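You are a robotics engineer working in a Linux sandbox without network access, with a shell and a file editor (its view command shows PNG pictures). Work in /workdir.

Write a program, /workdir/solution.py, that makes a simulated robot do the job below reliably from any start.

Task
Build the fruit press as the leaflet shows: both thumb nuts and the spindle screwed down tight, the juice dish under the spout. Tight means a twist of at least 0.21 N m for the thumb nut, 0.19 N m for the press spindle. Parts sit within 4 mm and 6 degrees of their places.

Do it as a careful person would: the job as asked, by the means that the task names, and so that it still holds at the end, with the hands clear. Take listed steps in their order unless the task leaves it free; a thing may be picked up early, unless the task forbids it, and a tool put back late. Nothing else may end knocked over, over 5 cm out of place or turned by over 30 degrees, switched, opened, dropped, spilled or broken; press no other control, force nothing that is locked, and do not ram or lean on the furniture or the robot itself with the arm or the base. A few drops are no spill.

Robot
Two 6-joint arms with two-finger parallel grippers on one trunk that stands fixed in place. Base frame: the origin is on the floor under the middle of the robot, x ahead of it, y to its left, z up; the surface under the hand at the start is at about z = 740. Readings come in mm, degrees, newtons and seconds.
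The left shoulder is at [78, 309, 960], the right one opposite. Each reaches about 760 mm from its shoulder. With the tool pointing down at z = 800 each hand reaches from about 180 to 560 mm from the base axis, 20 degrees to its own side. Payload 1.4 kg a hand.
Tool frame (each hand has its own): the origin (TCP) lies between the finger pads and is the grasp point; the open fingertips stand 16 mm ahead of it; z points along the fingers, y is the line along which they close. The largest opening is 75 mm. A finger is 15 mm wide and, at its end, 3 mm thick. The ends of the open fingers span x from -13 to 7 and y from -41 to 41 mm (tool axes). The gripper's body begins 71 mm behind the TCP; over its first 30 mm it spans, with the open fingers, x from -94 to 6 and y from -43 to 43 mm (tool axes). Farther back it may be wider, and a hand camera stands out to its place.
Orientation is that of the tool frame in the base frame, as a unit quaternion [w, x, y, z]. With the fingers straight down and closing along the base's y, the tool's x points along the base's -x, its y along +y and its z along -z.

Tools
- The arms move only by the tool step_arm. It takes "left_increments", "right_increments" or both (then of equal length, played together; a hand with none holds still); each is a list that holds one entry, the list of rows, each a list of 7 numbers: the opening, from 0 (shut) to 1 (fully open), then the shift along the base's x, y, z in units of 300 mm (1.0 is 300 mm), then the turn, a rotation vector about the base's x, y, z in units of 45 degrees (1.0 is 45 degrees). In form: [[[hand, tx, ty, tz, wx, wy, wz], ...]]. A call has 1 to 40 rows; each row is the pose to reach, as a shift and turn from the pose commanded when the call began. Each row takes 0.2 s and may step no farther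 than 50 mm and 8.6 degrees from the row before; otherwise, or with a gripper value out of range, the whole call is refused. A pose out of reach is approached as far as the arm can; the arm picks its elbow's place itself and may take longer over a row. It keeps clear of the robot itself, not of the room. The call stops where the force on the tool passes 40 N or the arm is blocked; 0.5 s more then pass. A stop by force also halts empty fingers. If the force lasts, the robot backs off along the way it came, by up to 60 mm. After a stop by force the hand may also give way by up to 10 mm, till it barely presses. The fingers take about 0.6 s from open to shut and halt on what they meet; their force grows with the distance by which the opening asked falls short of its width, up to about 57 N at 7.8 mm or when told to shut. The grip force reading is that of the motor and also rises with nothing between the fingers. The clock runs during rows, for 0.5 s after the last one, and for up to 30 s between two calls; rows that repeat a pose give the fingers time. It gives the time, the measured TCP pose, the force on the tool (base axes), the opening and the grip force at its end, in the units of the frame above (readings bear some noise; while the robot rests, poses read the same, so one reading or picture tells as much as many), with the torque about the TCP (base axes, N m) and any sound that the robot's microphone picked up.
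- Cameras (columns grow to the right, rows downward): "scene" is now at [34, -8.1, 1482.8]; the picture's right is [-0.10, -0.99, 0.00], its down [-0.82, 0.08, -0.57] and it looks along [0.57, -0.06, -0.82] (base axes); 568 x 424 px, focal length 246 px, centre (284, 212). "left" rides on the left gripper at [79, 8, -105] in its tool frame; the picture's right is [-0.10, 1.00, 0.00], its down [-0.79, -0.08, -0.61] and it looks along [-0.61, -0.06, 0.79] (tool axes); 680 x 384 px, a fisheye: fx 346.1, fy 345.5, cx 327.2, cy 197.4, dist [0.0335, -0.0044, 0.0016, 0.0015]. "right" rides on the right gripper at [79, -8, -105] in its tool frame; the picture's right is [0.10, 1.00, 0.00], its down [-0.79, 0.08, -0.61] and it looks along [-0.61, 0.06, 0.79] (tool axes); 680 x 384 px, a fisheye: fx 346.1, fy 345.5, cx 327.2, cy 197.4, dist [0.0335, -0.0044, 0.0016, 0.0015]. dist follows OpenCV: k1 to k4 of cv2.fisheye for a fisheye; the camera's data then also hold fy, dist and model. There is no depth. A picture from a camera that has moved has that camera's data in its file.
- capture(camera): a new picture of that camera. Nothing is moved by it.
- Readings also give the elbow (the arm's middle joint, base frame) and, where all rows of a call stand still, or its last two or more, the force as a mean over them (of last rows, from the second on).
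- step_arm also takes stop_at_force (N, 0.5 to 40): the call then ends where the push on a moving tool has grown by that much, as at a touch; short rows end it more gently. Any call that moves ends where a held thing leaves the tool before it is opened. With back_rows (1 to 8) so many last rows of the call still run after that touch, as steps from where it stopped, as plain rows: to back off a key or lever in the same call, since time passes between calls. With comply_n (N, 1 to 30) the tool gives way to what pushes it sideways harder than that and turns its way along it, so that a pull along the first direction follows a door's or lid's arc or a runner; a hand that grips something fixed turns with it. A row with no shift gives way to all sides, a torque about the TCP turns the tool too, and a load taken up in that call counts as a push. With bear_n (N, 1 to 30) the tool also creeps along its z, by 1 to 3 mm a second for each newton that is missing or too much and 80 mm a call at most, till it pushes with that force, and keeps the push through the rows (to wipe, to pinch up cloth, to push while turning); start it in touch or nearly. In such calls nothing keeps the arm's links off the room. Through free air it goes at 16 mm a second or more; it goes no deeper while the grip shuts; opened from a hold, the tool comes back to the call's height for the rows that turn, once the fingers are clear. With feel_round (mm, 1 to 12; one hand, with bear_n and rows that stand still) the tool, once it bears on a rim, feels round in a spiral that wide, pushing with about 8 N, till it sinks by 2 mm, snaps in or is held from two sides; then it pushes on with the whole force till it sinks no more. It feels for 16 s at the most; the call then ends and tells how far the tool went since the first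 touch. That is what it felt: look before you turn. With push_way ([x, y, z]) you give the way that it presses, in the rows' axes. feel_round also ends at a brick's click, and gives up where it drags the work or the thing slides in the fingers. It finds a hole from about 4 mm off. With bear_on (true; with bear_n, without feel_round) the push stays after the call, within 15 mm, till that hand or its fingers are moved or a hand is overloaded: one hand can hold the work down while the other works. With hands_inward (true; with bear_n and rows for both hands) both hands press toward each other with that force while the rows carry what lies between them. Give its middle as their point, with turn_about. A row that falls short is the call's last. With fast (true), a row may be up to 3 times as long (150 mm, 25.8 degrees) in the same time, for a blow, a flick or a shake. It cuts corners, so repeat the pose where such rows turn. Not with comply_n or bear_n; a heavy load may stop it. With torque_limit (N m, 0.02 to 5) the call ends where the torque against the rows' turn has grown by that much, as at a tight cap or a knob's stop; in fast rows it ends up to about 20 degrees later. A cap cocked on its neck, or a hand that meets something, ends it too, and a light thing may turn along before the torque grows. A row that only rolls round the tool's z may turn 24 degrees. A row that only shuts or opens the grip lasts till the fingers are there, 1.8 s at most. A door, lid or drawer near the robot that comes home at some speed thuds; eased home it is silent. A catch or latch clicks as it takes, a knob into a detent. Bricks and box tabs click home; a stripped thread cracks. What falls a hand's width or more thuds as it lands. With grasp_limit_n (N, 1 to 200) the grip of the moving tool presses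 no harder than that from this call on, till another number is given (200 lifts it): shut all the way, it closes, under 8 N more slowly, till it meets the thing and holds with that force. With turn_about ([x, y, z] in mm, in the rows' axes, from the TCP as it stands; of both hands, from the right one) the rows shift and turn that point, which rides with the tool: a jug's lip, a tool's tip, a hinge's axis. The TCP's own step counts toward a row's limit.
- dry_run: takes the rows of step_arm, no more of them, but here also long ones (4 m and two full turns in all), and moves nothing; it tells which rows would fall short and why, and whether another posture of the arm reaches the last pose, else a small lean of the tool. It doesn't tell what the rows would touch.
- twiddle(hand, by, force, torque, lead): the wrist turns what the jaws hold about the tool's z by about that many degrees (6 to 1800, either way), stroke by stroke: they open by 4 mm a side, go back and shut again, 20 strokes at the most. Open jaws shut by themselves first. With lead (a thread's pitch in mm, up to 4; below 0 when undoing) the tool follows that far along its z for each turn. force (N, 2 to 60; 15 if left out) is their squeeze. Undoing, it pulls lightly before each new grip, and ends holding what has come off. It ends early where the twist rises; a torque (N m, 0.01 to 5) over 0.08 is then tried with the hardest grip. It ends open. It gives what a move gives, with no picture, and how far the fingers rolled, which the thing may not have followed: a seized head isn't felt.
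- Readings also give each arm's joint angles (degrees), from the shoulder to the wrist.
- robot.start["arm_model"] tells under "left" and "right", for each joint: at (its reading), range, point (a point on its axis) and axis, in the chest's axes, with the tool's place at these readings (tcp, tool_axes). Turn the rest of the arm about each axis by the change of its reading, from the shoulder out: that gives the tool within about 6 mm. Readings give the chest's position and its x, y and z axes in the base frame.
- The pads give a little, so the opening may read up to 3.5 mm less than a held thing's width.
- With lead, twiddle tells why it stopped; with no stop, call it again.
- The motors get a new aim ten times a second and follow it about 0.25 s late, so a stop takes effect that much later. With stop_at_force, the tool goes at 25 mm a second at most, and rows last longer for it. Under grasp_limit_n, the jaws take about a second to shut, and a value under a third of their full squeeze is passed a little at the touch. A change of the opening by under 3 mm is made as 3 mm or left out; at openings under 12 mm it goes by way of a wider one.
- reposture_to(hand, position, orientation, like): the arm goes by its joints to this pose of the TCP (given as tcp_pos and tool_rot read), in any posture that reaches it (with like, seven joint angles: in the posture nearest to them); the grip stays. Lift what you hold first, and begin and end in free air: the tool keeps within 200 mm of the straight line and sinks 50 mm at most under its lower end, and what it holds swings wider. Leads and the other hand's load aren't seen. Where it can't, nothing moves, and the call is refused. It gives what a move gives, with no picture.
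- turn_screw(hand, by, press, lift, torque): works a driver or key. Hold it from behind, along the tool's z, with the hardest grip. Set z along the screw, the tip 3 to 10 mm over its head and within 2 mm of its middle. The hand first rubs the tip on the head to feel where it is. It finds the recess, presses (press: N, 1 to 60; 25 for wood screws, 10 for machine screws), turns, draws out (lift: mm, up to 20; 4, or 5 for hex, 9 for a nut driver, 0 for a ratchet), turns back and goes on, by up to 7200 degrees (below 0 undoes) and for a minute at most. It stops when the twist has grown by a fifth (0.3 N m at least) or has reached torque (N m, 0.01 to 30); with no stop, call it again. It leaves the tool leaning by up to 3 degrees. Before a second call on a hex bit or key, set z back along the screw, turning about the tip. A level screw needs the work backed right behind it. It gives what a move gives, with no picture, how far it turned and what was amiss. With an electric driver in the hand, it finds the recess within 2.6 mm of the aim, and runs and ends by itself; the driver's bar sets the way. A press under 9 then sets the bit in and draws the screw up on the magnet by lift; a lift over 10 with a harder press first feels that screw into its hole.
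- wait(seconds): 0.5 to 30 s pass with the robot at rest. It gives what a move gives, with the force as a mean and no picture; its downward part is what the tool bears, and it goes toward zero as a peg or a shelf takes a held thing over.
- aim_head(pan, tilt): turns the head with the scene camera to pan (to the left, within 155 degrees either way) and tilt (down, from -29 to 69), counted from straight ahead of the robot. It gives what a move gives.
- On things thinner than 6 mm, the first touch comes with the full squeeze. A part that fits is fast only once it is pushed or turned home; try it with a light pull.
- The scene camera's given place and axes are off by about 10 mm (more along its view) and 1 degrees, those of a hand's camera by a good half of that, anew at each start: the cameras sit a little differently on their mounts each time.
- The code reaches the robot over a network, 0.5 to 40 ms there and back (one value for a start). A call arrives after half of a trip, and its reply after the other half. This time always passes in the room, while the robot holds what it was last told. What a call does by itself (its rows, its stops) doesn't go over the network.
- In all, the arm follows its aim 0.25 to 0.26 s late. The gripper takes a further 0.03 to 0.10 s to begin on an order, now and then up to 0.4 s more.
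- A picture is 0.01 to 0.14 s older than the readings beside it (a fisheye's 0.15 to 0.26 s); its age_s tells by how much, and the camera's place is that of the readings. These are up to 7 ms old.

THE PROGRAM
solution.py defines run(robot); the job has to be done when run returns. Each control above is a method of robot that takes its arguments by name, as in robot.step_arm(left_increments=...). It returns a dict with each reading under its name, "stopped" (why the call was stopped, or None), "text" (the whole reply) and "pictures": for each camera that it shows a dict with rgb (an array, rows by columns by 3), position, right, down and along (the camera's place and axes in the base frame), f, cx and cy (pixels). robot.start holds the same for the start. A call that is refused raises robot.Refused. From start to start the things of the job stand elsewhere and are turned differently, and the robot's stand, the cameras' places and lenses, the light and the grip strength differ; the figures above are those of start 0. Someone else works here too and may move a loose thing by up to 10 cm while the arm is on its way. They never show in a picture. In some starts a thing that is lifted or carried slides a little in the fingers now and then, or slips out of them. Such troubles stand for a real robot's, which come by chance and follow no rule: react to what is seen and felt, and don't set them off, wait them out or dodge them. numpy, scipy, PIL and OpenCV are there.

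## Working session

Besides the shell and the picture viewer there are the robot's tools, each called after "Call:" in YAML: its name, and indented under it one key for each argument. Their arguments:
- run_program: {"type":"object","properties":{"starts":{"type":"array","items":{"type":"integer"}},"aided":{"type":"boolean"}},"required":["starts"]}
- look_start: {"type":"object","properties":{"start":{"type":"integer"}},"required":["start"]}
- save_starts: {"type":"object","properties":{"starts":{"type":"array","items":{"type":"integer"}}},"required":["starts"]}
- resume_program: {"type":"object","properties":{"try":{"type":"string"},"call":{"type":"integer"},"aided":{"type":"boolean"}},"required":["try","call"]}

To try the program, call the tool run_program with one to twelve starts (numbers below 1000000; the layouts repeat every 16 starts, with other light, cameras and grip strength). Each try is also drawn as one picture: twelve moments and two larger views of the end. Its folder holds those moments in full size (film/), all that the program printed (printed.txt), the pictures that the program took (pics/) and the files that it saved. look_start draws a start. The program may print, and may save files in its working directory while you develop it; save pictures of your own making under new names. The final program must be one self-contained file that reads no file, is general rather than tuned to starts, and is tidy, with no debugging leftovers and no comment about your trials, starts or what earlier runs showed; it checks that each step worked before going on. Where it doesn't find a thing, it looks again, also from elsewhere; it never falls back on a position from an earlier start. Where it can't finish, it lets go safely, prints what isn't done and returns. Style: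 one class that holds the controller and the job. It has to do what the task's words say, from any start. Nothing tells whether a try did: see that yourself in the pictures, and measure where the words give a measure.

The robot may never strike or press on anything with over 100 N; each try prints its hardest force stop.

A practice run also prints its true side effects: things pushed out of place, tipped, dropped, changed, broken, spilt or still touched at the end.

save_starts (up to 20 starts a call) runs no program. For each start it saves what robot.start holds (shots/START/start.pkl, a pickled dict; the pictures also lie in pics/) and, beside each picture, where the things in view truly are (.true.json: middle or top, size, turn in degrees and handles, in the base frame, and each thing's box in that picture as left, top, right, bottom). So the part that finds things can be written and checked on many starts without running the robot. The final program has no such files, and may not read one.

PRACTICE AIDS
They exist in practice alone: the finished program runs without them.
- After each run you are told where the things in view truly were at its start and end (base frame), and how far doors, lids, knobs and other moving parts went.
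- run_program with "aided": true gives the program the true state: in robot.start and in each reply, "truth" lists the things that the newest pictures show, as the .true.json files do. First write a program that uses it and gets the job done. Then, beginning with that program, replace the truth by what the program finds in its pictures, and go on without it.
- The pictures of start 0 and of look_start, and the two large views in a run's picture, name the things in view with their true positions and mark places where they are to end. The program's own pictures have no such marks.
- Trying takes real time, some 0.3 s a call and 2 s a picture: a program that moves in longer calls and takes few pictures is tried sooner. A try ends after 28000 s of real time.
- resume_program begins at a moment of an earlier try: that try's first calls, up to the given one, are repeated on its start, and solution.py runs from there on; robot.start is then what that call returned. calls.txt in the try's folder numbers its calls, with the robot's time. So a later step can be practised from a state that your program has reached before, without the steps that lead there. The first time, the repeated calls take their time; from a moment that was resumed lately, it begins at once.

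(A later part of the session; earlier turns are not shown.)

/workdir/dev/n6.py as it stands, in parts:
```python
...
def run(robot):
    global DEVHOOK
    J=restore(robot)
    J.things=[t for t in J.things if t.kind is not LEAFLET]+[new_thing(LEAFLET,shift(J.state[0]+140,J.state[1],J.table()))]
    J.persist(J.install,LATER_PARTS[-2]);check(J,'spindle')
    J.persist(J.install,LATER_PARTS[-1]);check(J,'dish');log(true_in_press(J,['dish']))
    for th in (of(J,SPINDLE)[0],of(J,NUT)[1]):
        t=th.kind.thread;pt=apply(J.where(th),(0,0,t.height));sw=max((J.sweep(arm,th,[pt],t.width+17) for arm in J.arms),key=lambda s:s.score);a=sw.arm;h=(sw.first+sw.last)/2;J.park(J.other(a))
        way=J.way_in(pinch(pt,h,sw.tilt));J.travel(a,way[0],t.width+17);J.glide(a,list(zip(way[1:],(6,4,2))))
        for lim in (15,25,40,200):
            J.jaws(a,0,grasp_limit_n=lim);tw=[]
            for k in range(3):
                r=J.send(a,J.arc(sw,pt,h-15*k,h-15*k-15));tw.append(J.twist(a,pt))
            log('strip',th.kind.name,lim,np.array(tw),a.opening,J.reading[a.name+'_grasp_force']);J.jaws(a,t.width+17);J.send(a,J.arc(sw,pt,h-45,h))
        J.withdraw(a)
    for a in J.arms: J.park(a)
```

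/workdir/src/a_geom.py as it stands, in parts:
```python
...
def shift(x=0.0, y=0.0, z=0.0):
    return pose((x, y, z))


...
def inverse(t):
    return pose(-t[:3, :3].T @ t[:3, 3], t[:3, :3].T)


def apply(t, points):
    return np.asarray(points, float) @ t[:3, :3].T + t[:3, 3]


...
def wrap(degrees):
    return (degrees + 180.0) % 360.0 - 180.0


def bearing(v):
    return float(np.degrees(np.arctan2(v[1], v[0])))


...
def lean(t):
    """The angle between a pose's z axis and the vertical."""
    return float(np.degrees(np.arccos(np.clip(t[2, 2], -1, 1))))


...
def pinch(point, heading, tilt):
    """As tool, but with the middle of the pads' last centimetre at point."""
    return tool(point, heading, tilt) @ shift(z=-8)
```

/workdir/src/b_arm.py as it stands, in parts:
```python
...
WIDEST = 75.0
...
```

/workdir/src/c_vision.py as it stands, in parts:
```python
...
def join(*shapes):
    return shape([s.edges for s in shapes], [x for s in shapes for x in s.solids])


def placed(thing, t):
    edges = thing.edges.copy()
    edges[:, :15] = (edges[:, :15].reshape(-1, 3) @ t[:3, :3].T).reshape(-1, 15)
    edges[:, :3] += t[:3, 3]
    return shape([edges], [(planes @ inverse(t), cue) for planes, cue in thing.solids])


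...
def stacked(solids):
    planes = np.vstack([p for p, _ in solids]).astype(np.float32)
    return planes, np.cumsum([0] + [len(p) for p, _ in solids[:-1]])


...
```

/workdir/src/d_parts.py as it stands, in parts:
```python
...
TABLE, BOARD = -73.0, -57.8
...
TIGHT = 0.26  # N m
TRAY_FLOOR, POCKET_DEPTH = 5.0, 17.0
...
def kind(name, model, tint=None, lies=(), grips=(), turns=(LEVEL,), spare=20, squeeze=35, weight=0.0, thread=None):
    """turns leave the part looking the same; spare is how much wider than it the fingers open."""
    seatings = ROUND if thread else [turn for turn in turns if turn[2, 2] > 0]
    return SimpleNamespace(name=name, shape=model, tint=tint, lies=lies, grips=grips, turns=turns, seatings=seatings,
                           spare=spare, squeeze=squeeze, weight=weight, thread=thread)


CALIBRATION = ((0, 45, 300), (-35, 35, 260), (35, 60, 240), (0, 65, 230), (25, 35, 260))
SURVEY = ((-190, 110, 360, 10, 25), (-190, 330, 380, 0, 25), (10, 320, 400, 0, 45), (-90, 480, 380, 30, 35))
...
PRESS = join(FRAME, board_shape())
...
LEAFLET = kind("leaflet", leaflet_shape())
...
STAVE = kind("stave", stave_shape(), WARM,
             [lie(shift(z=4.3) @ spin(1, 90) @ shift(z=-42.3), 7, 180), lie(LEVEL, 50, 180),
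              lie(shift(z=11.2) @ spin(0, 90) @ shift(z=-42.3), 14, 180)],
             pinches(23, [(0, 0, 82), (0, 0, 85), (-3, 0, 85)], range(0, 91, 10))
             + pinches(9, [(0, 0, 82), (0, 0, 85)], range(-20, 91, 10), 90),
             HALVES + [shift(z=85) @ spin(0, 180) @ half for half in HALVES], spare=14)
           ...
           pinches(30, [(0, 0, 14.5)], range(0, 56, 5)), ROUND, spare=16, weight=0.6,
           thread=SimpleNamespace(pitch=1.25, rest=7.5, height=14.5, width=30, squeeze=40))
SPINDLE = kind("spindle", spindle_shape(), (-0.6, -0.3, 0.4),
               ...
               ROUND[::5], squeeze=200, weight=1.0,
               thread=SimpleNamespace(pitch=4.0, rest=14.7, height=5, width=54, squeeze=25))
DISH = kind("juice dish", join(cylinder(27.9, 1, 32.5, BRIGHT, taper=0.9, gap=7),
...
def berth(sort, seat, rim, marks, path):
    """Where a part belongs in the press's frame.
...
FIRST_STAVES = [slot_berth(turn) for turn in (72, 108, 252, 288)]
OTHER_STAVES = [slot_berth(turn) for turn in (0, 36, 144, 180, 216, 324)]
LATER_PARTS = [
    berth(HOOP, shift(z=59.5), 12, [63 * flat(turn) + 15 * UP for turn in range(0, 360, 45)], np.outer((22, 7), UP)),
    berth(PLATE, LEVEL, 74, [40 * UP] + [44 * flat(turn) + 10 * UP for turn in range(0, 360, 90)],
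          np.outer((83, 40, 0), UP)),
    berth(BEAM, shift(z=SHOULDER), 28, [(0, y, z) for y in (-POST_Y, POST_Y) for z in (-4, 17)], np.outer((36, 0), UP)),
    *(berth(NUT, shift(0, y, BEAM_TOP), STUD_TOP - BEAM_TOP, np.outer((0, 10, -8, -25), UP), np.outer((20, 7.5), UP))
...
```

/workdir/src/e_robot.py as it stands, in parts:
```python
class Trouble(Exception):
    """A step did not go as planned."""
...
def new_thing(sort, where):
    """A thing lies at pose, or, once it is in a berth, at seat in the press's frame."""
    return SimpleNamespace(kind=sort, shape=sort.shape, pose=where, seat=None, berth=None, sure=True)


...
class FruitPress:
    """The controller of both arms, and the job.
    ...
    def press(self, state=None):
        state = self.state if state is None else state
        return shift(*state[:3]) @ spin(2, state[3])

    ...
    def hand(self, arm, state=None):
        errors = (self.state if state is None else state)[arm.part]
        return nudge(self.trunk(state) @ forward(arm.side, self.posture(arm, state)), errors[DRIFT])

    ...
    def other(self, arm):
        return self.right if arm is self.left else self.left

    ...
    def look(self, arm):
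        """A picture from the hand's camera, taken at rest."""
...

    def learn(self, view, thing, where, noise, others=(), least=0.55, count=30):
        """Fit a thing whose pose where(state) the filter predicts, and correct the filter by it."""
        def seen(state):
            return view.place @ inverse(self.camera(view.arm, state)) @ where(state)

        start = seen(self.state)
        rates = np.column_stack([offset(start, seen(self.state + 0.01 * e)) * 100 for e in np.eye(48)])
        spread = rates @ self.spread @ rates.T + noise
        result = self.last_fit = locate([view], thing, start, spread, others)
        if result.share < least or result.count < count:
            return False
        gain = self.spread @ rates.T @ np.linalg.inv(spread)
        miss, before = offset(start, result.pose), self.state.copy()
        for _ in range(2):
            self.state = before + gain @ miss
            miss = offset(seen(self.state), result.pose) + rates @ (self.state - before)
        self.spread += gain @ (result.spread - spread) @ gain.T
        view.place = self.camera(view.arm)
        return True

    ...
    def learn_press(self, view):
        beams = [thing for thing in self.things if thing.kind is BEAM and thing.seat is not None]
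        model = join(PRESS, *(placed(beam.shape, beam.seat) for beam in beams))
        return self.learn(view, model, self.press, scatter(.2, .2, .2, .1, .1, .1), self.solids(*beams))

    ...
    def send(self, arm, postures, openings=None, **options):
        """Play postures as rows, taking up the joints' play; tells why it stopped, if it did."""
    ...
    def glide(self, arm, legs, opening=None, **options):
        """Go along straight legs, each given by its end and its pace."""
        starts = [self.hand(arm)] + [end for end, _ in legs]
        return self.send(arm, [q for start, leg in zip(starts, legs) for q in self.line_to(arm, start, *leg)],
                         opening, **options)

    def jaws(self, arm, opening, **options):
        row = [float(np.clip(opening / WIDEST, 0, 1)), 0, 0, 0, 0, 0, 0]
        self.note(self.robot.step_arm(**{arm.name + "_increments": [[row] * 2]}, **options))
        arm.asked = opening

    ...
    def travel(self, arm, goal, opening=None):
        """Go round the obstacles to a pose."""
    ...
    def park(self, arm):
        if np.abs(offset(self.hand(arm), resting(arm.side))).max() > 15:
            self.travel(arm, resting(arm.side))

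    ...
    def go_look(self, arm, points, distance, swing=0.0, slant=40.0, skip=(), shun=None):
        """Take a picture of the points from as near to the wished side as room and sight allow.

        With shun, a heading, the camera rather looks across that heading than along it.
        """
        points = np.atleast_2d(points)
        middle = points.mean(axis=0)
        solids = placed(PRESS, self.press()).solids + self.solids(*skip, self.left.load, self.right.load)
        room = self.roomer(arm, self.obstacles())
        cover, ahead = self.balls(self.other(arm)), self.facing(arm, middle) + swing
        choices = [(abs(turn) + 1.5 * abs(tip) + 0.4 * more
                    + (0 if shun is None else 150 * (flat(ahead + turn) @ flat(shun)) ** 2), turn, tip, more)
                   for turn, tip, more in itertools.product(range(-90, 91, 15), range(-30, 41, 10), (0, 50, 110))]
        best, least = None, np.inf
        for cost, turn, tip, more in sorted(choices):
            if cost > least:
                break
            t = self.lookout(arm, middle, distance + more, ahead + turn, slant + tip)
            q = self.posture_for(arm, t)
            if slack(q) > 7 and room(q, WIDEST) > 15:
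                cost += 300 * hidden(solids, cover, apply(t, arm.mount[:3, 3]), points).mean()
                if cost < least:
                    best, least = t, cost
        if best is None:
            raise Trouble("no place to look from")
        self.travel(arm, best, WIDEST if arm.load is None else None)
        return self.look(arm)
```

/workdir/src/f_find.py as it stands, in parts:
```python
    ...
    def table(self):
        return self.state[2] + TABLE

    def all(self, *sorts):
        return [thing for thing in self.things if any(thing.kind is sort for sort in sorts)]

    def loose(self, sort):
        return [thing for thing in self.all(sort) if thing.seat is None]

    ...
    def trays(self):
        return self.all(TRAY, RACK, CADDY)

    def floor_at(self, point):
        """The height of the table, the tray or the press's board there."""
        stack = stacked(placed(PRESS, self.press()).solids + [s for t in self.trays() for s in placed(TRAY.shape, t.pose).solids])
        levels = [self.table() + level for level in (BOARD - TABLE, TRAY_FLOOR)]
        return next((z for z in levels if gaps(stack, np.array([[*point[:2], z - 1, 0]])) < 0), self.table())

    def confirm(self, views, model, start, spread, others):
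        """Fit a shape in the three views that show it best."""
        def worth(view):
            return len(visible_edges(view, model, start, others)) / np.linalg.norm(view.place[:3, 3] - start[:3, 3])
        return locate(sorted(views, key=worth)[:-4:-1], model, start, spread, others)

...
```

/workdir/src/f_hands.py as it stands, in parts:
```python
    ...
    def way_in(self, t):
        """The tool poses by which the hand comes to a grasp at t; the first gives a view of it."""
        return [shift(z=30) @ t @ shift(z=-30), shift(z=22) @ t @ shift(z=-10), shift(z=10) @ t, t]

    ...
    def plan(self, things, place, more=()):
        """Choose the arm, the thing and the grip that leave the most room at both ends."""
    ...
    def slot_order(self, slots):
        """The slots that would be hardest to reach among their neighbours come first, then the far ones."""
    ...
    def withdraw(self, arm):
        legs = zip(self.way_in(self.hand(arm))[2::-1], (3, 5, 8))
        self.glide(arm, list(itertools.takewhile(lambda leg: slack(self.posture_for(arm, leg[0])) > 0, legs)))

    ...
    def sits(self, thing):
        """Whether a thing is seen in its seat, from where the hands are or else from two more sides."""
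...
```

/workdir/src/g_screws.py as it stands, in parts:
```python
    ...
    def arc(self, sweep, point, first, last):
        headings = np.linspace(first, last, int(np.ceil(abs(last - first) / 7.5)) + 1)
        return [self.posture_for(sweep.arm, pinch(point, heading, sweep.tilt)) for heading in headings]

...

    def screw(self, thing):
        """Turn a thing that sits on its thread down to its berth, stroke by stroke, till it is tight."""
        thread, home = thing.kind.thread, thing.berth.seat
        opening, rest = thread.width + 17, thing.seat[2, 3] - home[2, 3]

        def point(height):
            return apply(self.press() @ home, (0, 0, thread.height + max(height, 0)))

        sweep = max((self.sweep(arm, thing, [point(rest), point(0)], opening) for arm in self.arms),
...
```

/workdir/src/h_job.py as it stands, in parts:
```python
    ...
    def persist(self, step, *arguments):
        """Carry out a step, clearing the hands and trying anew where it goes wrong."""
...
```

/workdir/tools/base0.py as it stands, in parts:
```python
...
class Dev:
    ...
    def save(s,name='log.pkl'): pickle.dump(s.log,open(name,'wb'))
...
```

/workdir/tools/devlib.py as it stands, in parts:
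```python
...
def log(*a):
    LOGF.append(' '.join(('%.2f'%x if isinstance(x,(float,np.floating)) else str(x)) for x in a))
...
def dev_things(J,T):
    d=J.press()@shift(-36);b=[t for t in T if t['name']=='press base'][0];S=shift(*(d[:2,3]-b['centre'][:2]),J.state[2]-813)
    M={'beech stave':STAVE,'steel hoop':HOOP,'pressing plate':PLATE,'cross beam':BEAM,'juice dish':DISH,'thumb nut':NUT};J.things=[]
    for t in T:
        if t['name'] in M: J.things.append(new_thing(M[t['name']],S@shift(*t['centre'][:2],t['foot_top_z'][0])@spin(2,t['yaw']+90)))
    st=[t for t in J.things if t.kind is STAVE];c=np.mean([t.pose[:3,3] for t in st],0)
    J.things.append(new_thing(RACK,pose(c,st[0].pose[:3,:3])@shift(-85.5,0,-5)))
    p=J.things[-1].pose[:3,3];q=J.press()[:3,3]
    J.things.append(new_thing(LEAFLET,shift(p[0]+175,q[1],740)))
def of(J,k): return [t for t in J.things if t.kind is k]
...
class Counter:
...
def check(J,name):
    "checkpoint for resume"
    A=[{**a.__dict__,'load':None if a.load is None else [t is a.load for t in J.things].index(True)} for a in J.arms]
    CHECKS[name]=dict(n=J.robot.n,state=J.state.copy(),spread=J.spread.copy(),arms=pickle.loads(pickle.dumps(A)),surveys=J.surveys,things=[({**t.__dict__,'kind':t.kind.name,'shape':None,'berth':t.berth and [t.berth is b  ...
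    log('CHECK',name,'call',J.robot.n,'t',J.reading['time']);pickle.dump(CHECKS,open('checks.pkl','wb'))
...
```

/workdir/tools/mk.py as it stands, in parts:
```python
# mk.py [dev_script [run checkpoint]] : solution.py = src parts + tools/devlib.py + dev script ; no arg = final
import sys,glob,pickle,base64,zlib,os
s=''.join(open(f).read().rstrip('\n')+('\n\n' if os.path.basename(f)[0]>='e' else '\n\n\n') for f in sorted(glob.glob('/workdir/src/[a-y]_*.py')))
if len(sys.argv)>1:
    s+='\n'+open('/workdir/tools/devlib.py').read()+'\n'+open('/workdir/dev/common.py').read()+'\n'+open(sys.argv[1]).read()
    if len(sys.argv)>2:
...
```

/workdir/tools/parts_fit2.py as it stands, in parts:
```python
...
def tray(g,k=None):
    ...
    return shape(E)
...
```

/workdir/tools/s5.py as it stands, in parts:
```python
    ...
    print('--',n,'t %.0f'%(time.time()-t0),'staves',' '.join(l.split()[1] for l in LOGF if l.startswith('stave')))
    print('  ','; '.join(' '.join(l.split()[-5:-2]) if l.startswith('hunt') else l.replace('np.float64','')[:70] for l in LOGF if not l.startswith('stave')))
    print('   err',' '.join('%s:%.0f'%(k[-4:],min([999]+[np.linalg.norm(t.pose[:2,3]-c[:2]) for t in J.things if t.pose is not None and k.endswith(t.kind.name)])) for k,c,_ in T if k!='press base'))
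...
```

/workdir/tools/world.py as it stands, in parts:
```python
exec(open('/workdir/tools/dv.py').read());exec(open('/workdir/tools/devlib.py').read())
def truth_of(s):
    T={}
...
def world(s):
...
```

```bash
cd /workdir; python - <<'E'
s=open('src/g_screws.py').read();i=s.index("    def screw(")
open('src/g_screws.py','w').write(s[:i]+'''    def stroke(self, sweep, thing, point, first, last, **options):
        """Take hold at one heading, turn to another and let go; gives why it stopped, and the twist at the end."""
        arm, thread = sweep.arm, thing.kind.thread
        here = first + wrap(bearing(self.hand(arm)[:, 1]) - 90 - first + 90) - 90
        blocked = self.send(arm, self.arc(sweep, point, here, first), thread.opening)
        self.jaws(arm, 0, grasp_limit_n=thread.squeeze)
        if blocked or abs(arm.opening - thread.width + 2) > 6:
            raise Trouble("the fingers missed the %s" % thing.kind.name)
        w, t0 = arm.opening, self.twist(arm, point)
        stopped = self.send(arm, self.arc(sweep, point, first, last), **options)
        twist = self.twist(arm, point)
        log(" w", w, "span", first - last, bool(stopped), "twist", t0, twist, "rest", thing.seat[2, 3] - thing.berth.seat[2, 3], "pinch", (apply(self.hand(arm), (0, 0, 8)) - point).round(1), "F", self.reading[arm.name + "_contact_force"])
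        self.jaws(arm, thread.opening)
        return stopped, twist

    def screw(self, thing):
        """Turn a thing that sits on its thread down to its berth, stroke by stroke, till it is tight."""
        thread, home = thing.kind.thread, thing.berth.seat

        def point(seat):
            return apply(self.press() @ seat, (0, 0, thread.height))

        sweep = max((self.sweep(arm, thing, [point(thing.seat), point(home)], thread.opening) for arm in self.arms),
                    key=lambda s: s.score)
        if not sweep.score:
            raise Trouble("no room to turn the %s" % thing.kind.name)
        arm, middle, span = sweep.arm, (sweep.first + sweep.last) / 2, min(sweep.first - sweep.last, 180)
        log("sweep", arm.name, sweep.tilt, sweep.first, sweep.last, "t", self.reading["time"])
        self.park(self.other(arm))
        self.travel(arm, self.way_in(pinch(point(thing.seat), middle, sweep.tilt))[0], thread.opening)
        self.learn_press(self.look(arm))
        way = self.way_in(pinch(point(thing.seat), middle, sweep.tilt))
        if self.glide(arm, list(zip(way[1:], (6, 4, 2))), stop_at_force=18):
            raise Trouble("the hand met something on its way to the %s" % thing.kind.name)
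        tight = False
        for _ in range(int((thread.rest / thread.pitch + 3) * 360 / span)):
            stopped, twist = self.stroke(sweep, thing, point(thing.seat), middle + span / 2, middle - span / 2,
                                         torque_limit=0.4)
            thing.seat = shift(z=max(thing.seat[2, 3] - home[2, 3] - thread.pitch * span / 360, 0)) @ home
            if stopped or twist > 0.22:
                twists = [self.stroke(sweep, thing, point(thing.seat), middle + 7, middle - 8)[1] for _ in range(3)]
                tight = min(twists[1:]) > TIGHT
                if tight:
                    break
        self.withdraw(arm)
        thing.seat = home
        if not tight or not self.sits(thing):
            raise Trouble("the %s does not get tight" % thing.kind.name)
''')
def sub(p,a,b):
    s=open(p).read();assert a in s,(p,a[:60]);open(p,'w').write(s.replace(a,b))
sub('src/d_parts.py',"width=30, squeeze=40","width=30, opening=47, squeeze=40")
sub('src/d_parts.py',"width=54, squeeze=25","width=54, opening=71, squeeze=25")
sub('dev/n6.py',"h-15*k,h-15*k-15","h-7*k,h-7*k-7");sub('dev/n6.py',"h-45,h","h-21,h")
E
python tools/mk.py dev/n6.py 034 nuts
```

```text
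resume 034_start4 call 571
1835 lines
```

Call:
resume_program:
  try: "034_start4"
  call: 571
  aided: true

```text
start 4: the program ran to its end; ended at 1735 s after 216 calls; force stops 0; side effects: press dish is still touched; picture: runs/037_start4/film.png
truly, at the start (base frame, mm): press base middle [407.0, -89.0, 836.0], turned -84.0 degrees; beech stave middle [520.0, 319.0, 787.0], turned -89.0 degrees; beech stave middle [521.0, 269.0, 787.0], turned -89.0 degrees; beech stave middle [522.0, 219.0, 787.0], turned -89.0 degrees; beech stave middle [523.0, 169.0, 787.0], turned -89.0 degrees; beech stave middle [524.0, 119.0, 787.0], turned -89.0 degrees; beech stave middle [455.0, 318.0, 787.0], turned -89.0 degrees; beech stave middle [456.0, 268.0, 787.0], turned -89.0 degrees; beech stave middle [457.0, 218.0, 787.0], turned -89.0 degrees; beech stave middle [458.0, 168.0, 787.0], turned -89.0 degrees; beech stave middle [459.0, 118.0, 787.0], turned -89.0 degrees; steel hoop middle [338.0, 165.0, 752.0], turned -89.0 degrees; pressing plate middle [488.0, -320.0, 789.0], turned -90.0 degrees; cross beam middle [293.0, -390.0, 753.0], turned -90.0 degrees; juice dish middle [345.0, 283.0, 761.0], turned 44.0 degrees; thumb nut middle [395.0, -308.0, 754.0], turned 92.0 degrees
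truly, at the end (base frame, mm): press base middle [407.0, -89.0, 836.0], turned -84.0 degrees; beech stave middle [392.0, -90.0, 842.0], turned 96.0 degrees; beech stave middle [405.0, -118.0, 842.0], turned -47.0 degrees; beech stave middle [479.0, -51.0, 842.0], turned -48.0 degrees; beech stave middle [491.0, -79.0, 842.0], turned -84.0 degrees; beech stave middle [399.0, -60.0, 842.0], turned 60.0 degrees; beech stave middle [421.0, -40.0, 842.0], turned -156.0 degrees; beech stave middle [432.0, -134.0, 842.0], turned -10.0 degrees; beech stave middle [452.0, -36.0, 842.0], turned -10.0 degrees; beech stave middle [462.0, -130.0, 842.0], turned -156.0 degrees; steel hoop middle [440.0, -84.0, 880.0], turned -69.0 degrees; pressing plate middle [442.0, -83.0, 858.0], turned -84.0 degrees; cross beam middle [442.0, -84.0, 913.0], turned -84.0 degrees; juice dish middle [318.0, -96.0, 784.0], turned -80.0 degrees; thumb nut middle [453.0, -189.0, 930.0], turned -54.0 degrees; thumb nut middle [430.0, 20.0, 930.0], turned -75.0 degrees
Trying again: no place to look from.
Trying again: no place to look from.
Trying again: no place to look from.
Trying again: no place to look from.
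Trying again: no place to look from.
n=shun)
  File "solution.py", line 1142, in go_look
    raise Trouble("no place to look from")
<run_path>.Trouble: no place to look from

During handling of the above exception, another exception occurred:

Traceback (most recent call last):
  File "solution.py", line 1743, in run
    try: f(robot)
         ~^^^^^^^
  File "solution.py", line 1823, in run
    J.persist(J.install,LATER_PARTS[-1]);check(J,'dish');log(true_in_press(J,['dish']))
    ~~~~~~~~~^^^^^^^^^^^^^^^^^^^^^^^^^^^
  File "solution.py", line 1696, in persist
    raise Trouble(trouble)
<run_path>.Trouble: no place to look from
```

```bash
cd /workdir; cut -c1-170 runs/037*/out.txt | sed 's/np.float64//g' | tail -n +21
```

```text
 w 52.60 span 120.00 False twist -0.02 0.03 rest 5.37 pinch [-0.2  0.9 -0.5] F [5.4, 3.5, 3.0]
 w 52.60 span 120.00 False twist -0.00 0.05 rest 4.03 pinch [-0.3  0.9  0.6] F [4.7, 3.3, 2.7]
 w 52.60 span 120.00 False twist -0.03 0.10 rest 2.70 pinch [-0.1  0.5 -1.5] F [0.7, -1.4, -0.4]
   [642 step_arm stopped=stopped in row 10 (right hand): the torque grew by the amount asked; the commanded pose is now the measured one] stopped in row 10 (right hand): 
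 w 52.60 span 120.00 True twist -0.00 -0.00 rest 1.37 pinch [ 0.9 -0.1 -1. ] F [-0.2, 0.4, 1.0]
 w 51.80 span 15.00 False twist 0.03 0.93 rest 0.03 pinch [ 1.8 -0.7  0.2] F [5.3, 1.3, 2.6]
 w 51.80 span 15.00 False twist -0.05 0.89 rest 0.03 pinch [ 1.7 -0.4 -0. ] F [-0.7, -2.7, 0.3]
 w 51.80 span 15.00 False twist -0.02 0.98 rest 0.03 pinch [1.5 0.8 0.3] F [0.2, -2.3, -0.3]
inspect spindle 0.77 77 [  0.9   0.1   0.2  -1.7   0.2 -14. ] #8 #9
CHECK spindle call 659 t 1430.50
== juice dish left w 55 tilt 0.00 merits 7 4.04 at [-107.    0.] t 1430.50
sight juice dish 0.97 56 [ 5.55  0.1   0.25 -0.33  0.16 -0.59] #10
grasp at [ 0.99 -1.02  0.4 ] shut [ 0.09 -1.11 -0.37] w 54.80
 see l False 0.68 26 True 0.55 31 grip [-0.1  0.2  0.4  0.2 -0.4  0.2] sd [0.7 0.7 0.9] #11
TROUBLE no place to look from t 1459.90
 see l True 0.75 43 True 0.64 36 grip [-0.2  0.2  0.6  0.2 -0.4  0.4] sd [0.6 0.7 0.8] #12 #13 #14 #15
hunt juice dish 0.95/165
   at [340.14 281.2  741.85] lean 0.41
== juice dish left w 55 tilt 0.00 merits 7 4.22 at [-107.    0.] t 1491.30
sight juice dish 0.95 55 [ 0.46  0.58  2.66 -0.05 -0.29  0.01] #16
grasp at [ 0.73 -0.05  0.76] shut [ 0.14  0.06 -0.14] w 54.80
 see l False 0.68 26 True 0.52 29 grip [-0.3 -0.3  1.1  0.1  0.5  0.1] sd [0.7 0.7 1. ] #17
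TROUBLE no place to look from t 1515.50
 see l True 0.81 74 True 0.71 40 grip [ 0.5  0.1 -0.8 -0.1  0.   0.2] sd [0.7 0.6 0.8] #18 #19 #20 #21
hunt juice dish 0.83/145
   at [342.34 281.03 741.9 ] lean 0.54
== juice dish left w 55 tilt 0.00 merits 7 4.22 at [-107.    0.] t 1548.30
sight juice dish 0.97 56 [-0.11  0.31  2.77 -0.02 -0.26 -0.1 ] #22
grasp at [1.52 0.15 1.42] shut [ 0.11  0.13 -0.07] w 54.60
 see l False 0.75 27 False 0.48 27 grip [0. 0. 0. 0. 0. 0.] sd [2.  2.2 2.1]
 see l False 0.75 27 True 0.53 30 grip [-0.6 -0.1  1.9 -0.   1.1 -0.1] sd [0.7 0.7 1. ] #23
TROUBLE no place to look from t 1572.10
 see l True 0.72 71 True 0.70 39 grip [ 0.1  0.2 -0.3 -0.2  0.3  0.2] sd [0.7 0.6 0.9] #24 #25 #26 #27
hunt juice dish 0.89/154
   at [343.2  281.58 741.92] lean 0.58
== juice dish left w 55 tilt 0.00 merits 7 4.22 at [-107.    0.] t 1602.30
sight juice dish 0.97 56 [ 0.23  0.09  2.84 -0.02 -0.26 -0.14] #28
grasp at [1.71 0.11 1.64] shut [-0.19  0.06 -0.34] w 54.60
 see l False 0.65 24 True 0.55 31 grip [ 0.4  0.  -1.4 -0.1  0.1  0.1] sd [0.7 0.7 1. ] #29
TROUBLE no place to look from t 1626.90
 see l True 0.82 75 True 0.61 35 grip [ 0.1  0.2 -0.1 -0.2  0.5  0.1] sd [0.7 0.6 0.9] #30 #31 #32 #33
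hunt juice dish 0.80/139
   at [344.71 281.34 741.94] lean 0.51
== juice dish left w 55 tilt 0.00 merits 7 4.22 at [-107.    0.] t 1656.20
sight juice dish 0.91 53 [-0.18  0.67  2.64 -0.05 -0.28 -0.  ] #34
grasp at [1.32 0.83 1.34] shut [-0.09  0.62  0.34] w 54.60
 see l False 0.71 27 False 0.48 27 grip [0. 0. 0. 0. 0. 0.] sd [2.  2.2 2.1]
 see l False 0.71 27 True 0.54 30 grip [-0.9  0.2  1.9  0.1  1.  -0. ] sd [0.7 0.7 1. ] #35
TROUBLE no place to look from t 1680.20
 see l True 0.83 71 True 0.61 35 grip [-0.7  0.7  1.5 -0.2  0.9  0. ] sd [0.7 0.6 0.8] #36 #37 #38 #39
hunt juice dish 0.83/144
   at [343.23 282.11 742.01] lean 0.49
== juice dish left w 55 tilt 0.00 merits 7 4.22 at [-107.    0.] t 1710.80
sight juice dish 0.91 53 [ 0.07  0.02  2.53 -0.05 -0.22 -0.09] #40
grasp at [1.1  0.01 2.15] shut [-0.68  0.18  0.47] w 54.80
 see l False 0.72 28 False 0.47 27 grip [0. 0. 0. 0. 0. 0.] sd [2.  2.2 2.1]
 see l False 0.72 28 True 0.57 33 grip [-0.6 -0.4  2.4  0.2  1.2 -0. ] sd [0.7 0.7 1. ] #41
TROUBLE no place to look from t 1734.60
Traceback (most recent call last):
  File "solution.py", line 1692, in persist
    return step(*arguments)
  File "solution.py", line 1701, in install
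    self.put_in(place)
    ~~~~~~~~~~~^^^^^^^
  File "solution.py", line 1665, in put_in
    (self.slide_in if place.kind is DISH else self.enter)(arm, place, plan.seat)
    ~~~~~~~~~~~~~~~~~~~~~~~~~~~~~~~~~~~~~~~~~~~~~~~~~~~~~^^^^^^^^^^^^^^^^^^^^^^^
  File "solution.py", line 1515, in slide_in
    self.line_up(arm, seat, aside + 10 * UP, place.marks)
    ~~~~~~~~~~~~^^^^^^^^^^^^^^^^^^^^^^^^^^^^^^^^^^^^^^^^^
  File "solution.py", line 1473, in line_up
    view = self.go_look(self.other(arm), apply(self.at_seat(seat, way), marks), 220, 0, 50, shun=shun)
  File "solution.py", line 1142, in go_look
    raise Trouble("no place to look from")
<run_path>.Trouble: no place to look from

During handling of the above exception, another exception occurred:

Traceback (most recent call last):
  File "solution.py", line 1743, in run
    try: f(robot)
         ~^^^^^^^
  File "solution.py", line 1823, in run
    J.persist(J.install,LATER_PARTS[-1]);check(J,'dish');log(true_in_press(J,['dish']))
    ~~~~~~~~~^^^^^^^^^^^^^^^^^^^^^^^^^^^
  File "solution.py", line 1696, in persist
    raise Trouble(trouble)
<run_path>.Trouble: no place to look from

real 832
```

```bash
cd /workdir; python - <<'E'
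def sub(p,a,b):
    s=open(p).read();assert a in s,(p,a[:60]);open(p,'w').write(s.replace(a,b))
P='src/e_robot.py'
sub(P,"itertools.product(range(-90, 91, 15), range(-30, 41, 10), (0, 50, 110))","itertools.product(range(-105, 106, 15), range(-30, 41, 10), FARTHER)")
sub(P,'''        if best is None:
            raise Trouble("no place to look from")
        self.travel(arm, best, WIDEST if arm.load is None else None)
''','''        if best is not None:
            self.travel(arm, best, WIDEST if arm.load is None else None)
        else: log("no place to look from")
''')
sub(P,"least=0.55, count=30):","least=0.55, count=22):")
sub('src/d_parts.py','CALIBRATION = ','FARTHER = (0, 50, 110, 190, 280)\nCALIBRATION = ')
sub('src/d_parts.py',"opening=71, squeeze=25","opening=71, squeeze=18")
P='src/f_find.py'
s=open(P).read();i=s.index("        stack = stacked(placed(PRESS");j=s.index("    def confirm")
s=s[:i]+'''        floors = [(self.press() @ shift(-35.8), (108.8, 123.6), BOARD - TABLE)]
        floors += [(tray.pose, (151, 137), TRAY_FLOOR) for tray in self.trays()]
        return self.table() + next((height for t, size, height in floors
                                    if (np.abs(apply(inverse(t), point)[:2]) < size).all()), 0)

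'''+s[j:]
open(P,'w').write(s)
sub('dev/n6.py',"    J.things=[t for t in J.things if t.kind is not LEAFLET]+[new_thing(LEAFLET,shift(J.state[0]+140,J.state[1],J.table()))]\n    J.persist(J.install,LATER_PARTS[-2]);check(J,'spindle')\n","")
E
python tools/mk.py dev/n6.py 037 spindle
```

```text
resume 037_start4 call 659
1835 lines
```

Call:
resume_program:
  try: "037_start4"
  call: 659
  aided: true

```text
start 4: the program ran to its end; ended at 1579 s after 86 calls; force stops 0; side effects: none; picture: runs/038_start4/film.png
truly, at the start (base frame, mm): press base middle [407.0, -89.0, 836.0], turned -84.0 degrees; beech stave middle [520.0, 319.0, 787.0], turned -89.0 degrees; beech stave middle [521.0, 269.0, 787.0], turned -89.0 degrees; beech stave middle [522.0, 219.0, 787.0], turned -89.0 degrees; beech stave middle [523.0, 169.0, 787.0], turned -89.0 degrees; beech stave middle [524.0, 119.0, 787.0], turned -89.0 degrees; beech stave middle [455.0, 318.0, 787.0], turned -89.0 degrees; beech stave middle [456.0, 268.0, 787.0], turned -89.0 degrees; beech stave middle [457.0, 218.0, 787.0], turned -89.0 degrees; beech stave middle [458.0, 168.0, 787.0], turned -89.0 degrees; beech stave middle [459.0, 118.0, 787.0], turned -89.0 degrees; steel hoop middle [338.0, 165.0, 752.0], turned -89.0 degrees; pressing plate middle [488.0, -320.0, 789.0], turned -90.0 degrees; cross beam middle [293.0, -390.0, 753.0], turned -90.0 degrees; juice dish middle [345.0, 283.0, 761.0], turned 44.0 degrees; thumb nut middle [395.0, -308.0, 754.0], turned 92.0 degrees
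truly, at the end (base frame, mm): press base middle [407.0, -89.0, 836.0], turned -84.0 degrees; beech stave middle [392.0, -90.0, 842.0], turned 96.0 degrees; beech stave middle [405.0, -118.0, 842.0], turned -47.0 degrees; beech stave middle [479.0, -51.0, 842.0], turned -48.0 degrees; beech stave middle [491.0, -79.0, 842.0], turned -84.0 degrees; beech stave middle [399.0, -60.0, 842.0], turned 60.0 degrees; beech stave middle [421.0, -40.0, 842.0], turned -156.0 degrees; beech stave middle [432.0, -134.0, 842.0], turned -10.0 degrees; beech stave middle [452.0, -36.0, 842.0], turned -10.0 degrees; beech stave middle [462.0, -130.0, 842.0], turned -156.0 degrees; steel hoop middle [440.0, -84.0, 880.0], turned -69.0 degrees; pressing plate middle [442.0, -83.0, 858.0], turned -84.0 degrees; cross beam middle [442.0, -84.0, 913.0], turned -84.0 degrees; juice dish middle [336.0, -98.0, 771.0], turned 25.0 degrees; thumb nut middle [453.0, -189.0, 930.0], turned -54.0 degrees; thumb nut middle [430.0, 20.0, 930.0], turned -77.0 degrees
```

```bash
cd /workdir; cut -c1-190 runs/038*/out.txt | sed 's/np.float64//g' | tail -45
```

```text
== juice dish left w 55 tilt 0.00 merits 7 4.04 at [-107.    0.] t 1432.60
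sight juice dish 1.00 58 [ 5.83  0.09  0.14 -0.34  0.15 -0.67] #0
grasp at [ 1.35 -1.09  1.02] shut [ 0.18 -0.7  -1.03] w 54.40
 see l True 0.71 27 True 0.53 31 grip [-0.6  0.3 -0.2  0.1 -0.5  0.1] sd [0.5 0.5 1. ] #1
 see r True 0.79 143 False 0.75 9 grip [-0.6  0.3 -0.2  0.1 -0.5  0.1] sd [0.5 0.5 1. ] #2
 see r True 0.78 130 False 1.00 14 grip [-0.6  0.3 -0.2  0.1 -0.5  0.1] sd [0.5 0.5 1. ] #3
 see l True 0.58 29 True 0.55 31 grip [-0.6  0.3 -0.   0.1 -0.5  0.3] sd [0.3 0.4 0.7] #4
lined up [-17.3  -0.3   9.   -0.1   0.1  -0.3]
 see l False 0.35 14 True 0.53 23 grip [-1.2  0.3  0.   0.  -1.3  0.5] sd [0.6 0.5 0.9] #5
 see r True 0.81 141 False 1.00 14 grip [-1.2  0.3  0.   0.  -1.3  0.5] sd [0.6 0.5 0.9] #6
slid [-0.14 -1.2  -0.05]
inspect juice dish 0.85 88 [-0.3 -2.   0.5 -0.6  0.1  0. ] #7 #8
CHECK dish call 687 t 1481.70
dish [-106.6   -1.5  -42. ] t0
strip spindle 15 [0.61 0.41 0.13] 52.40 14.10
strip spindle 25 [0.72 0.64 0.36] 52.60 19.90
strip spindle 40 [1.27 1.02 0.57] 52.80 31.90
strip spindle 200 [1.3  1.94 0.86] 52.60 53.80
strip thumb nut 15 [0.27 0.17 0.12] 28.90 13.40
strip thumb nut 25 [0.24 0.19 0.17] 28.60 25.90
strip thumb nut 40 [0.32 0.27 0.15] 28.60 30.60
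strip thumb nut 200 [0.62 0.54 0.31] 28.50 54.90
real 720
```

```bash
cd /workdir; python -c "
from PIL import Image
im=Image.open('runs/038_start4/film.png');print(im.size);w,h=im.size;im.crop((0,int(h*.55),w,h)).save('view/a.png')"
```

```text
(1280, 1000)
```

View /workdir/view/a.png

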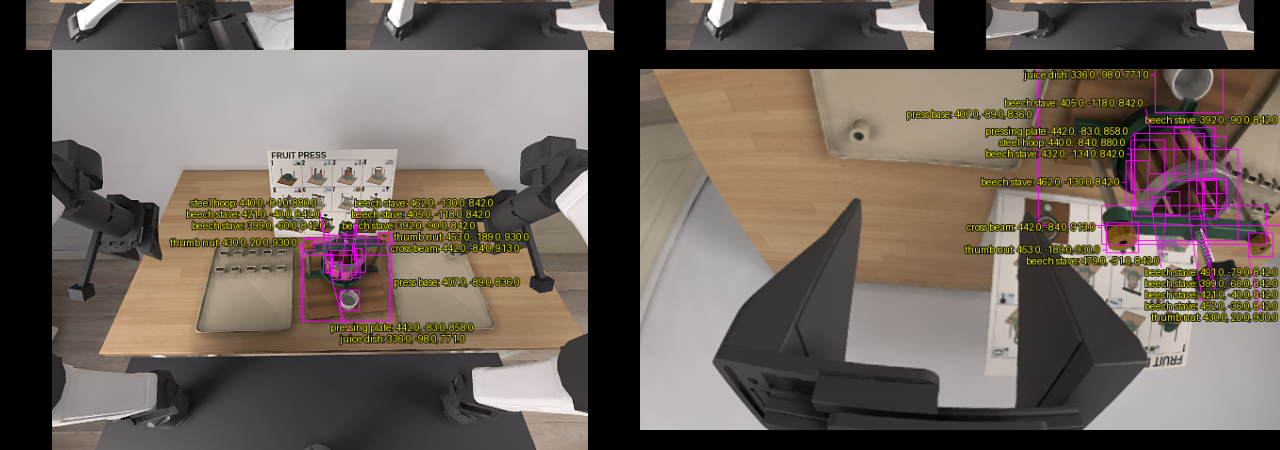

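```bash
cd /workdir; python - <<'E'
def sub(p,a,b):
    s=open(p).read();assert a in s,(p,a[:60]);open(p,'w').write(s.replace(a,b))
sub('src/d_parts.py',"opening=47, squeeze=40","opening=47, squeeze=48")
sub('src/d_parts.py',"opening=71, squeeze=18","opening=71, squeeze=20")
sub('src/g_screws.py',"middle + 7, middle - 8)[1] for _ in range(3)]\n                tight = min(twists[1:]) > TIGHT","middle + 5, middle - 6)[1] for _ in range(3)]\n                tight = np.median(twists) > TIGHT")
sub('tools/devlib.py',"    J.things.append(new_thing(LEAFLET,shift(p[0]+175,q[1],740)))","    J.things.append(new_thing(LEAFLET,shift(q[0]+140,q[1],740)))")
E
cat > dev/full.py <<'E'
@guarded
def run(robot):
    J=FruitPress(Counter(robot));J.run();log('END',J.reading['time'])
E
cat > /tmp/p1.py <<'E'
exec(open('/workdir/tools/world.py').read())
for s in eval(sys.argv[1]):
    J=world(s);out=[];t0=time.time()
    for slots in (FIRST_STAVES,OTHER_STAVES):
        for b in J.slot_order(slots):
            p=J.plan(J.loose(STAVE),b);turn=round(bearing(b.seat[:,3]))%360
            out.append('%d:%s'%(turn,p and '%s%d/%.0f/%.0f'%(p.arm.name[0],round(180-lean(p.grip)),*p.merits)))
            th=p.thing if p else J.loose(STAVE)[0];th.seat=b.seat
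    for b in LATER_PARTS[:5]:
        th=J.loose(b.kind)
        if not th: th=[new_thing(b.kind,shift(400,-350,745))];J.things+=th
        p=J.plan(th,b);out.append('%s:%s'%(b.kind.name[-4:],p and '%s%d/%.0f/%.0f'%(p.arm.name[0],round(180-lean(p.grip)),*p.merits)));th[0].seat=b.seat
    print(s,' '.join(out),'%.0fs'%(time.time()-t0),flush=True)
E
timeout 560 python /tmp/p1.py "range(0,8)" > /tmp/a.txt & timeout 560 python /tmp/p1.py "range(8,16)" > /tmp/b.txt; wait; cat /tmp/a.txt /tmp/b.txt
```

```text
0 288:l50/7/3 72:l40/7/7 252:l40/7/6 108:l40/6/6 0:l50/7/7 324:l70/7/2 144:l40/7/3 36:l40/3/6 216:l30/4/5 180:l40/7/3 hoop:l40/5/1 late:r30/7/7 beam:r40/7/6  nut:r20/5/7  nut:r40/7/7 14s
1 288:l50/7/3 72:l40/7/7 108:l40/7/6 252:l40/6/6 0:l50/7/7 324:l70/7/2 144:l40/7/3 36:l40/5/6 216:l30/4/5 180:l40/7/3 hoop:l40/5/1 late:r40/7/7 beam:r40/7/6  nut:r30/7/7  nut:r45/7/7 14s
2 288:l50/7/3 72:l30/7/7 108:l30/7/6 252:l40/7/6 0:l50/7/7 324:l70/7/2 144:l40/7/3 36:l40/4/6 216:l30/5/5 180:l40/7/3 hoop:l20/6/1 late:r50/7/7 beam:r50/7/6  nut:r30/7/7  nut:r55/7/7 13s
3 288:l40/7/7 72:l30/7/7 108:l20/7/7 252:l30/7/6 324:l30/7/1 144:l40/7/3 0:l50/7/6 36:l30/7/6 216:l20/7/7 180:l20/7/7 hoop:l0/7/3 late:r30/7/7 beam:r20/7/7  nut:r30/7/7  nut:r35/7/7 23s
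4 288:l40/7/7 72:l30/7/7 252:l40/7/6 108:l30/7/6 0:l50/7/7 324:r50/7/4 36:l30/7/6 216:l30/7/6 144:l40/7/6 180:l30/7/6 hoop:l20/6/1 late:r30/7/7 beam:r20/7/7  nut:r30/7/7  nut:r30/7/7 23s
5 108:l50/7/7 72:r70/7/7 252:l30/7/7 288:l30/7/6 144:l40/7/6 36:r40/7/6 180:l30/7/6 0:l60/7/6 216:l40/7/3 324:l40/7/6 hoop:l40/5/1 late:r30/7/7 beam:r20/7/7  nut:r0/6/6  nut:r30/7/7 20s
6 252:l40/7/7 288:l40/7/6 72:l20/7/7 108:l20/7/7 216:l30/7/1 324:l30/6/6 0:l20/6/7 180:l30/4/5 36:l40/7/3 144:None hoop:l0/7/3 late:r40/7/7 beam:r40/7/6  nut:l50/5/7  nut:r30/7/7 18s
7 288:l40/7/7 72:l30/7/7 108:l20/7/7 252:l30/7/6 324:l30/7/1 144:l40/7/3 0:l50/7/6 36:l30/7/6 216:l30/7/6 180:l20/7/7 hoop:l0/7/2 late:r30/7/7 beam:r30/7/6  nut:r30/7/7  nut:r35/7/7 21s
8 288:l40/7/6 72:l30/7/7 108:l30/7/6 252:l30/7/6 0:l40/7/7 324:l70/7/2 144:l40/7/3 36:l40/5/6 216:l30/5/5 180:l40/7/3 hoop:l20/6/1 late:r40/7/7 beam:r40/7/6  nut:r30/7/7  nut:r50/7/7 16s
9 288:l40/7/7 72:l30/7/7 252:l40/7/6 108:l30/7/6 324:l70/7/2 144:l40/7/3 0:l50/4/6 36:l30/6/6 216:l30/5/5 180:l40/7/3 hoop:l0/7/1 late:r30/7/7 beam:r30/7/6  nut:r30/7/7  nut:r40/7/7 17s
10 72:l30/7/7 288:l40/7/7 108:l20/7/7 252:l30/7/6 0:l40/7/7 324:l30/7/1 36:l30/6/6 144:l20/6/5 216:l40/7/3 180:l40/7/3 hoop:l0/7/3 late:r40/7/7 beam:r30/7/6  nut:r30/4/7  nut:r45/7/7 19s
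11 288:l50/7/3 72:l30/7/7 108:l40/7/6 252:l40/7/6 0:l50/7/7 324:l70/7/2 144:l40/7/3 36:l40/4/6 216:l30/5/5 180:l60/4/6 hoop:l40/5/1 late:r40/7/7 beam:r40/7/6  nut:r30/7/7  nut:r45/7/7 15s
12 288:l40/7/7 72:l30/7/7 252:l30/7/6 108:l20/7/7 0:l40/7/7 324:l70/7/2 144:l40/7/3 36:l30/5/5 216:l20/6/5 180:l40/7/3 hoop:l0/7/2 late:r40/7/7 beam:r50/7/6  nut:r30/7/7  nut:r45/7/7 16s
13 288:l40/7/7 72:l30/7/7 252:l40/7/6 108:l20/7/7 324:l30/7/1 144:l40/7/3 0:l50/7/6 36:l30/7/6 216:l30/7/6 180:l20/7/7 hoop:l0/7/2 late:r30/7/7 beam:r30/4/6  nut:r30/7/7  nut:r40/7/7 20s
14 288:l40/7/7 72:l30/7/7 252:l40/7/6 108:l30/7/6 324:l70/7/2 144:l40/7/3 0:l50/2/4 36:l30/5/5 216:None 180:l40/7/3 hoop:l20/6/1 late:r40/7/7 beam:r50/7/6  nut:r25/5/6  nut:r50/7/7 14s
15 72:l30/7/7 288:l40/7/7 108:l20/7/7 252:l30/7/6 324:l30/7/1 144:l40/7/3 0:l50/7/6 36:l30/7/6 216:l30/7/6 180:l20/7/7 hoop:l0/7/2 late:r30/7/7 beam:r30/5/6  nut:r30/7/7  nut:r35/7/7 21s
```

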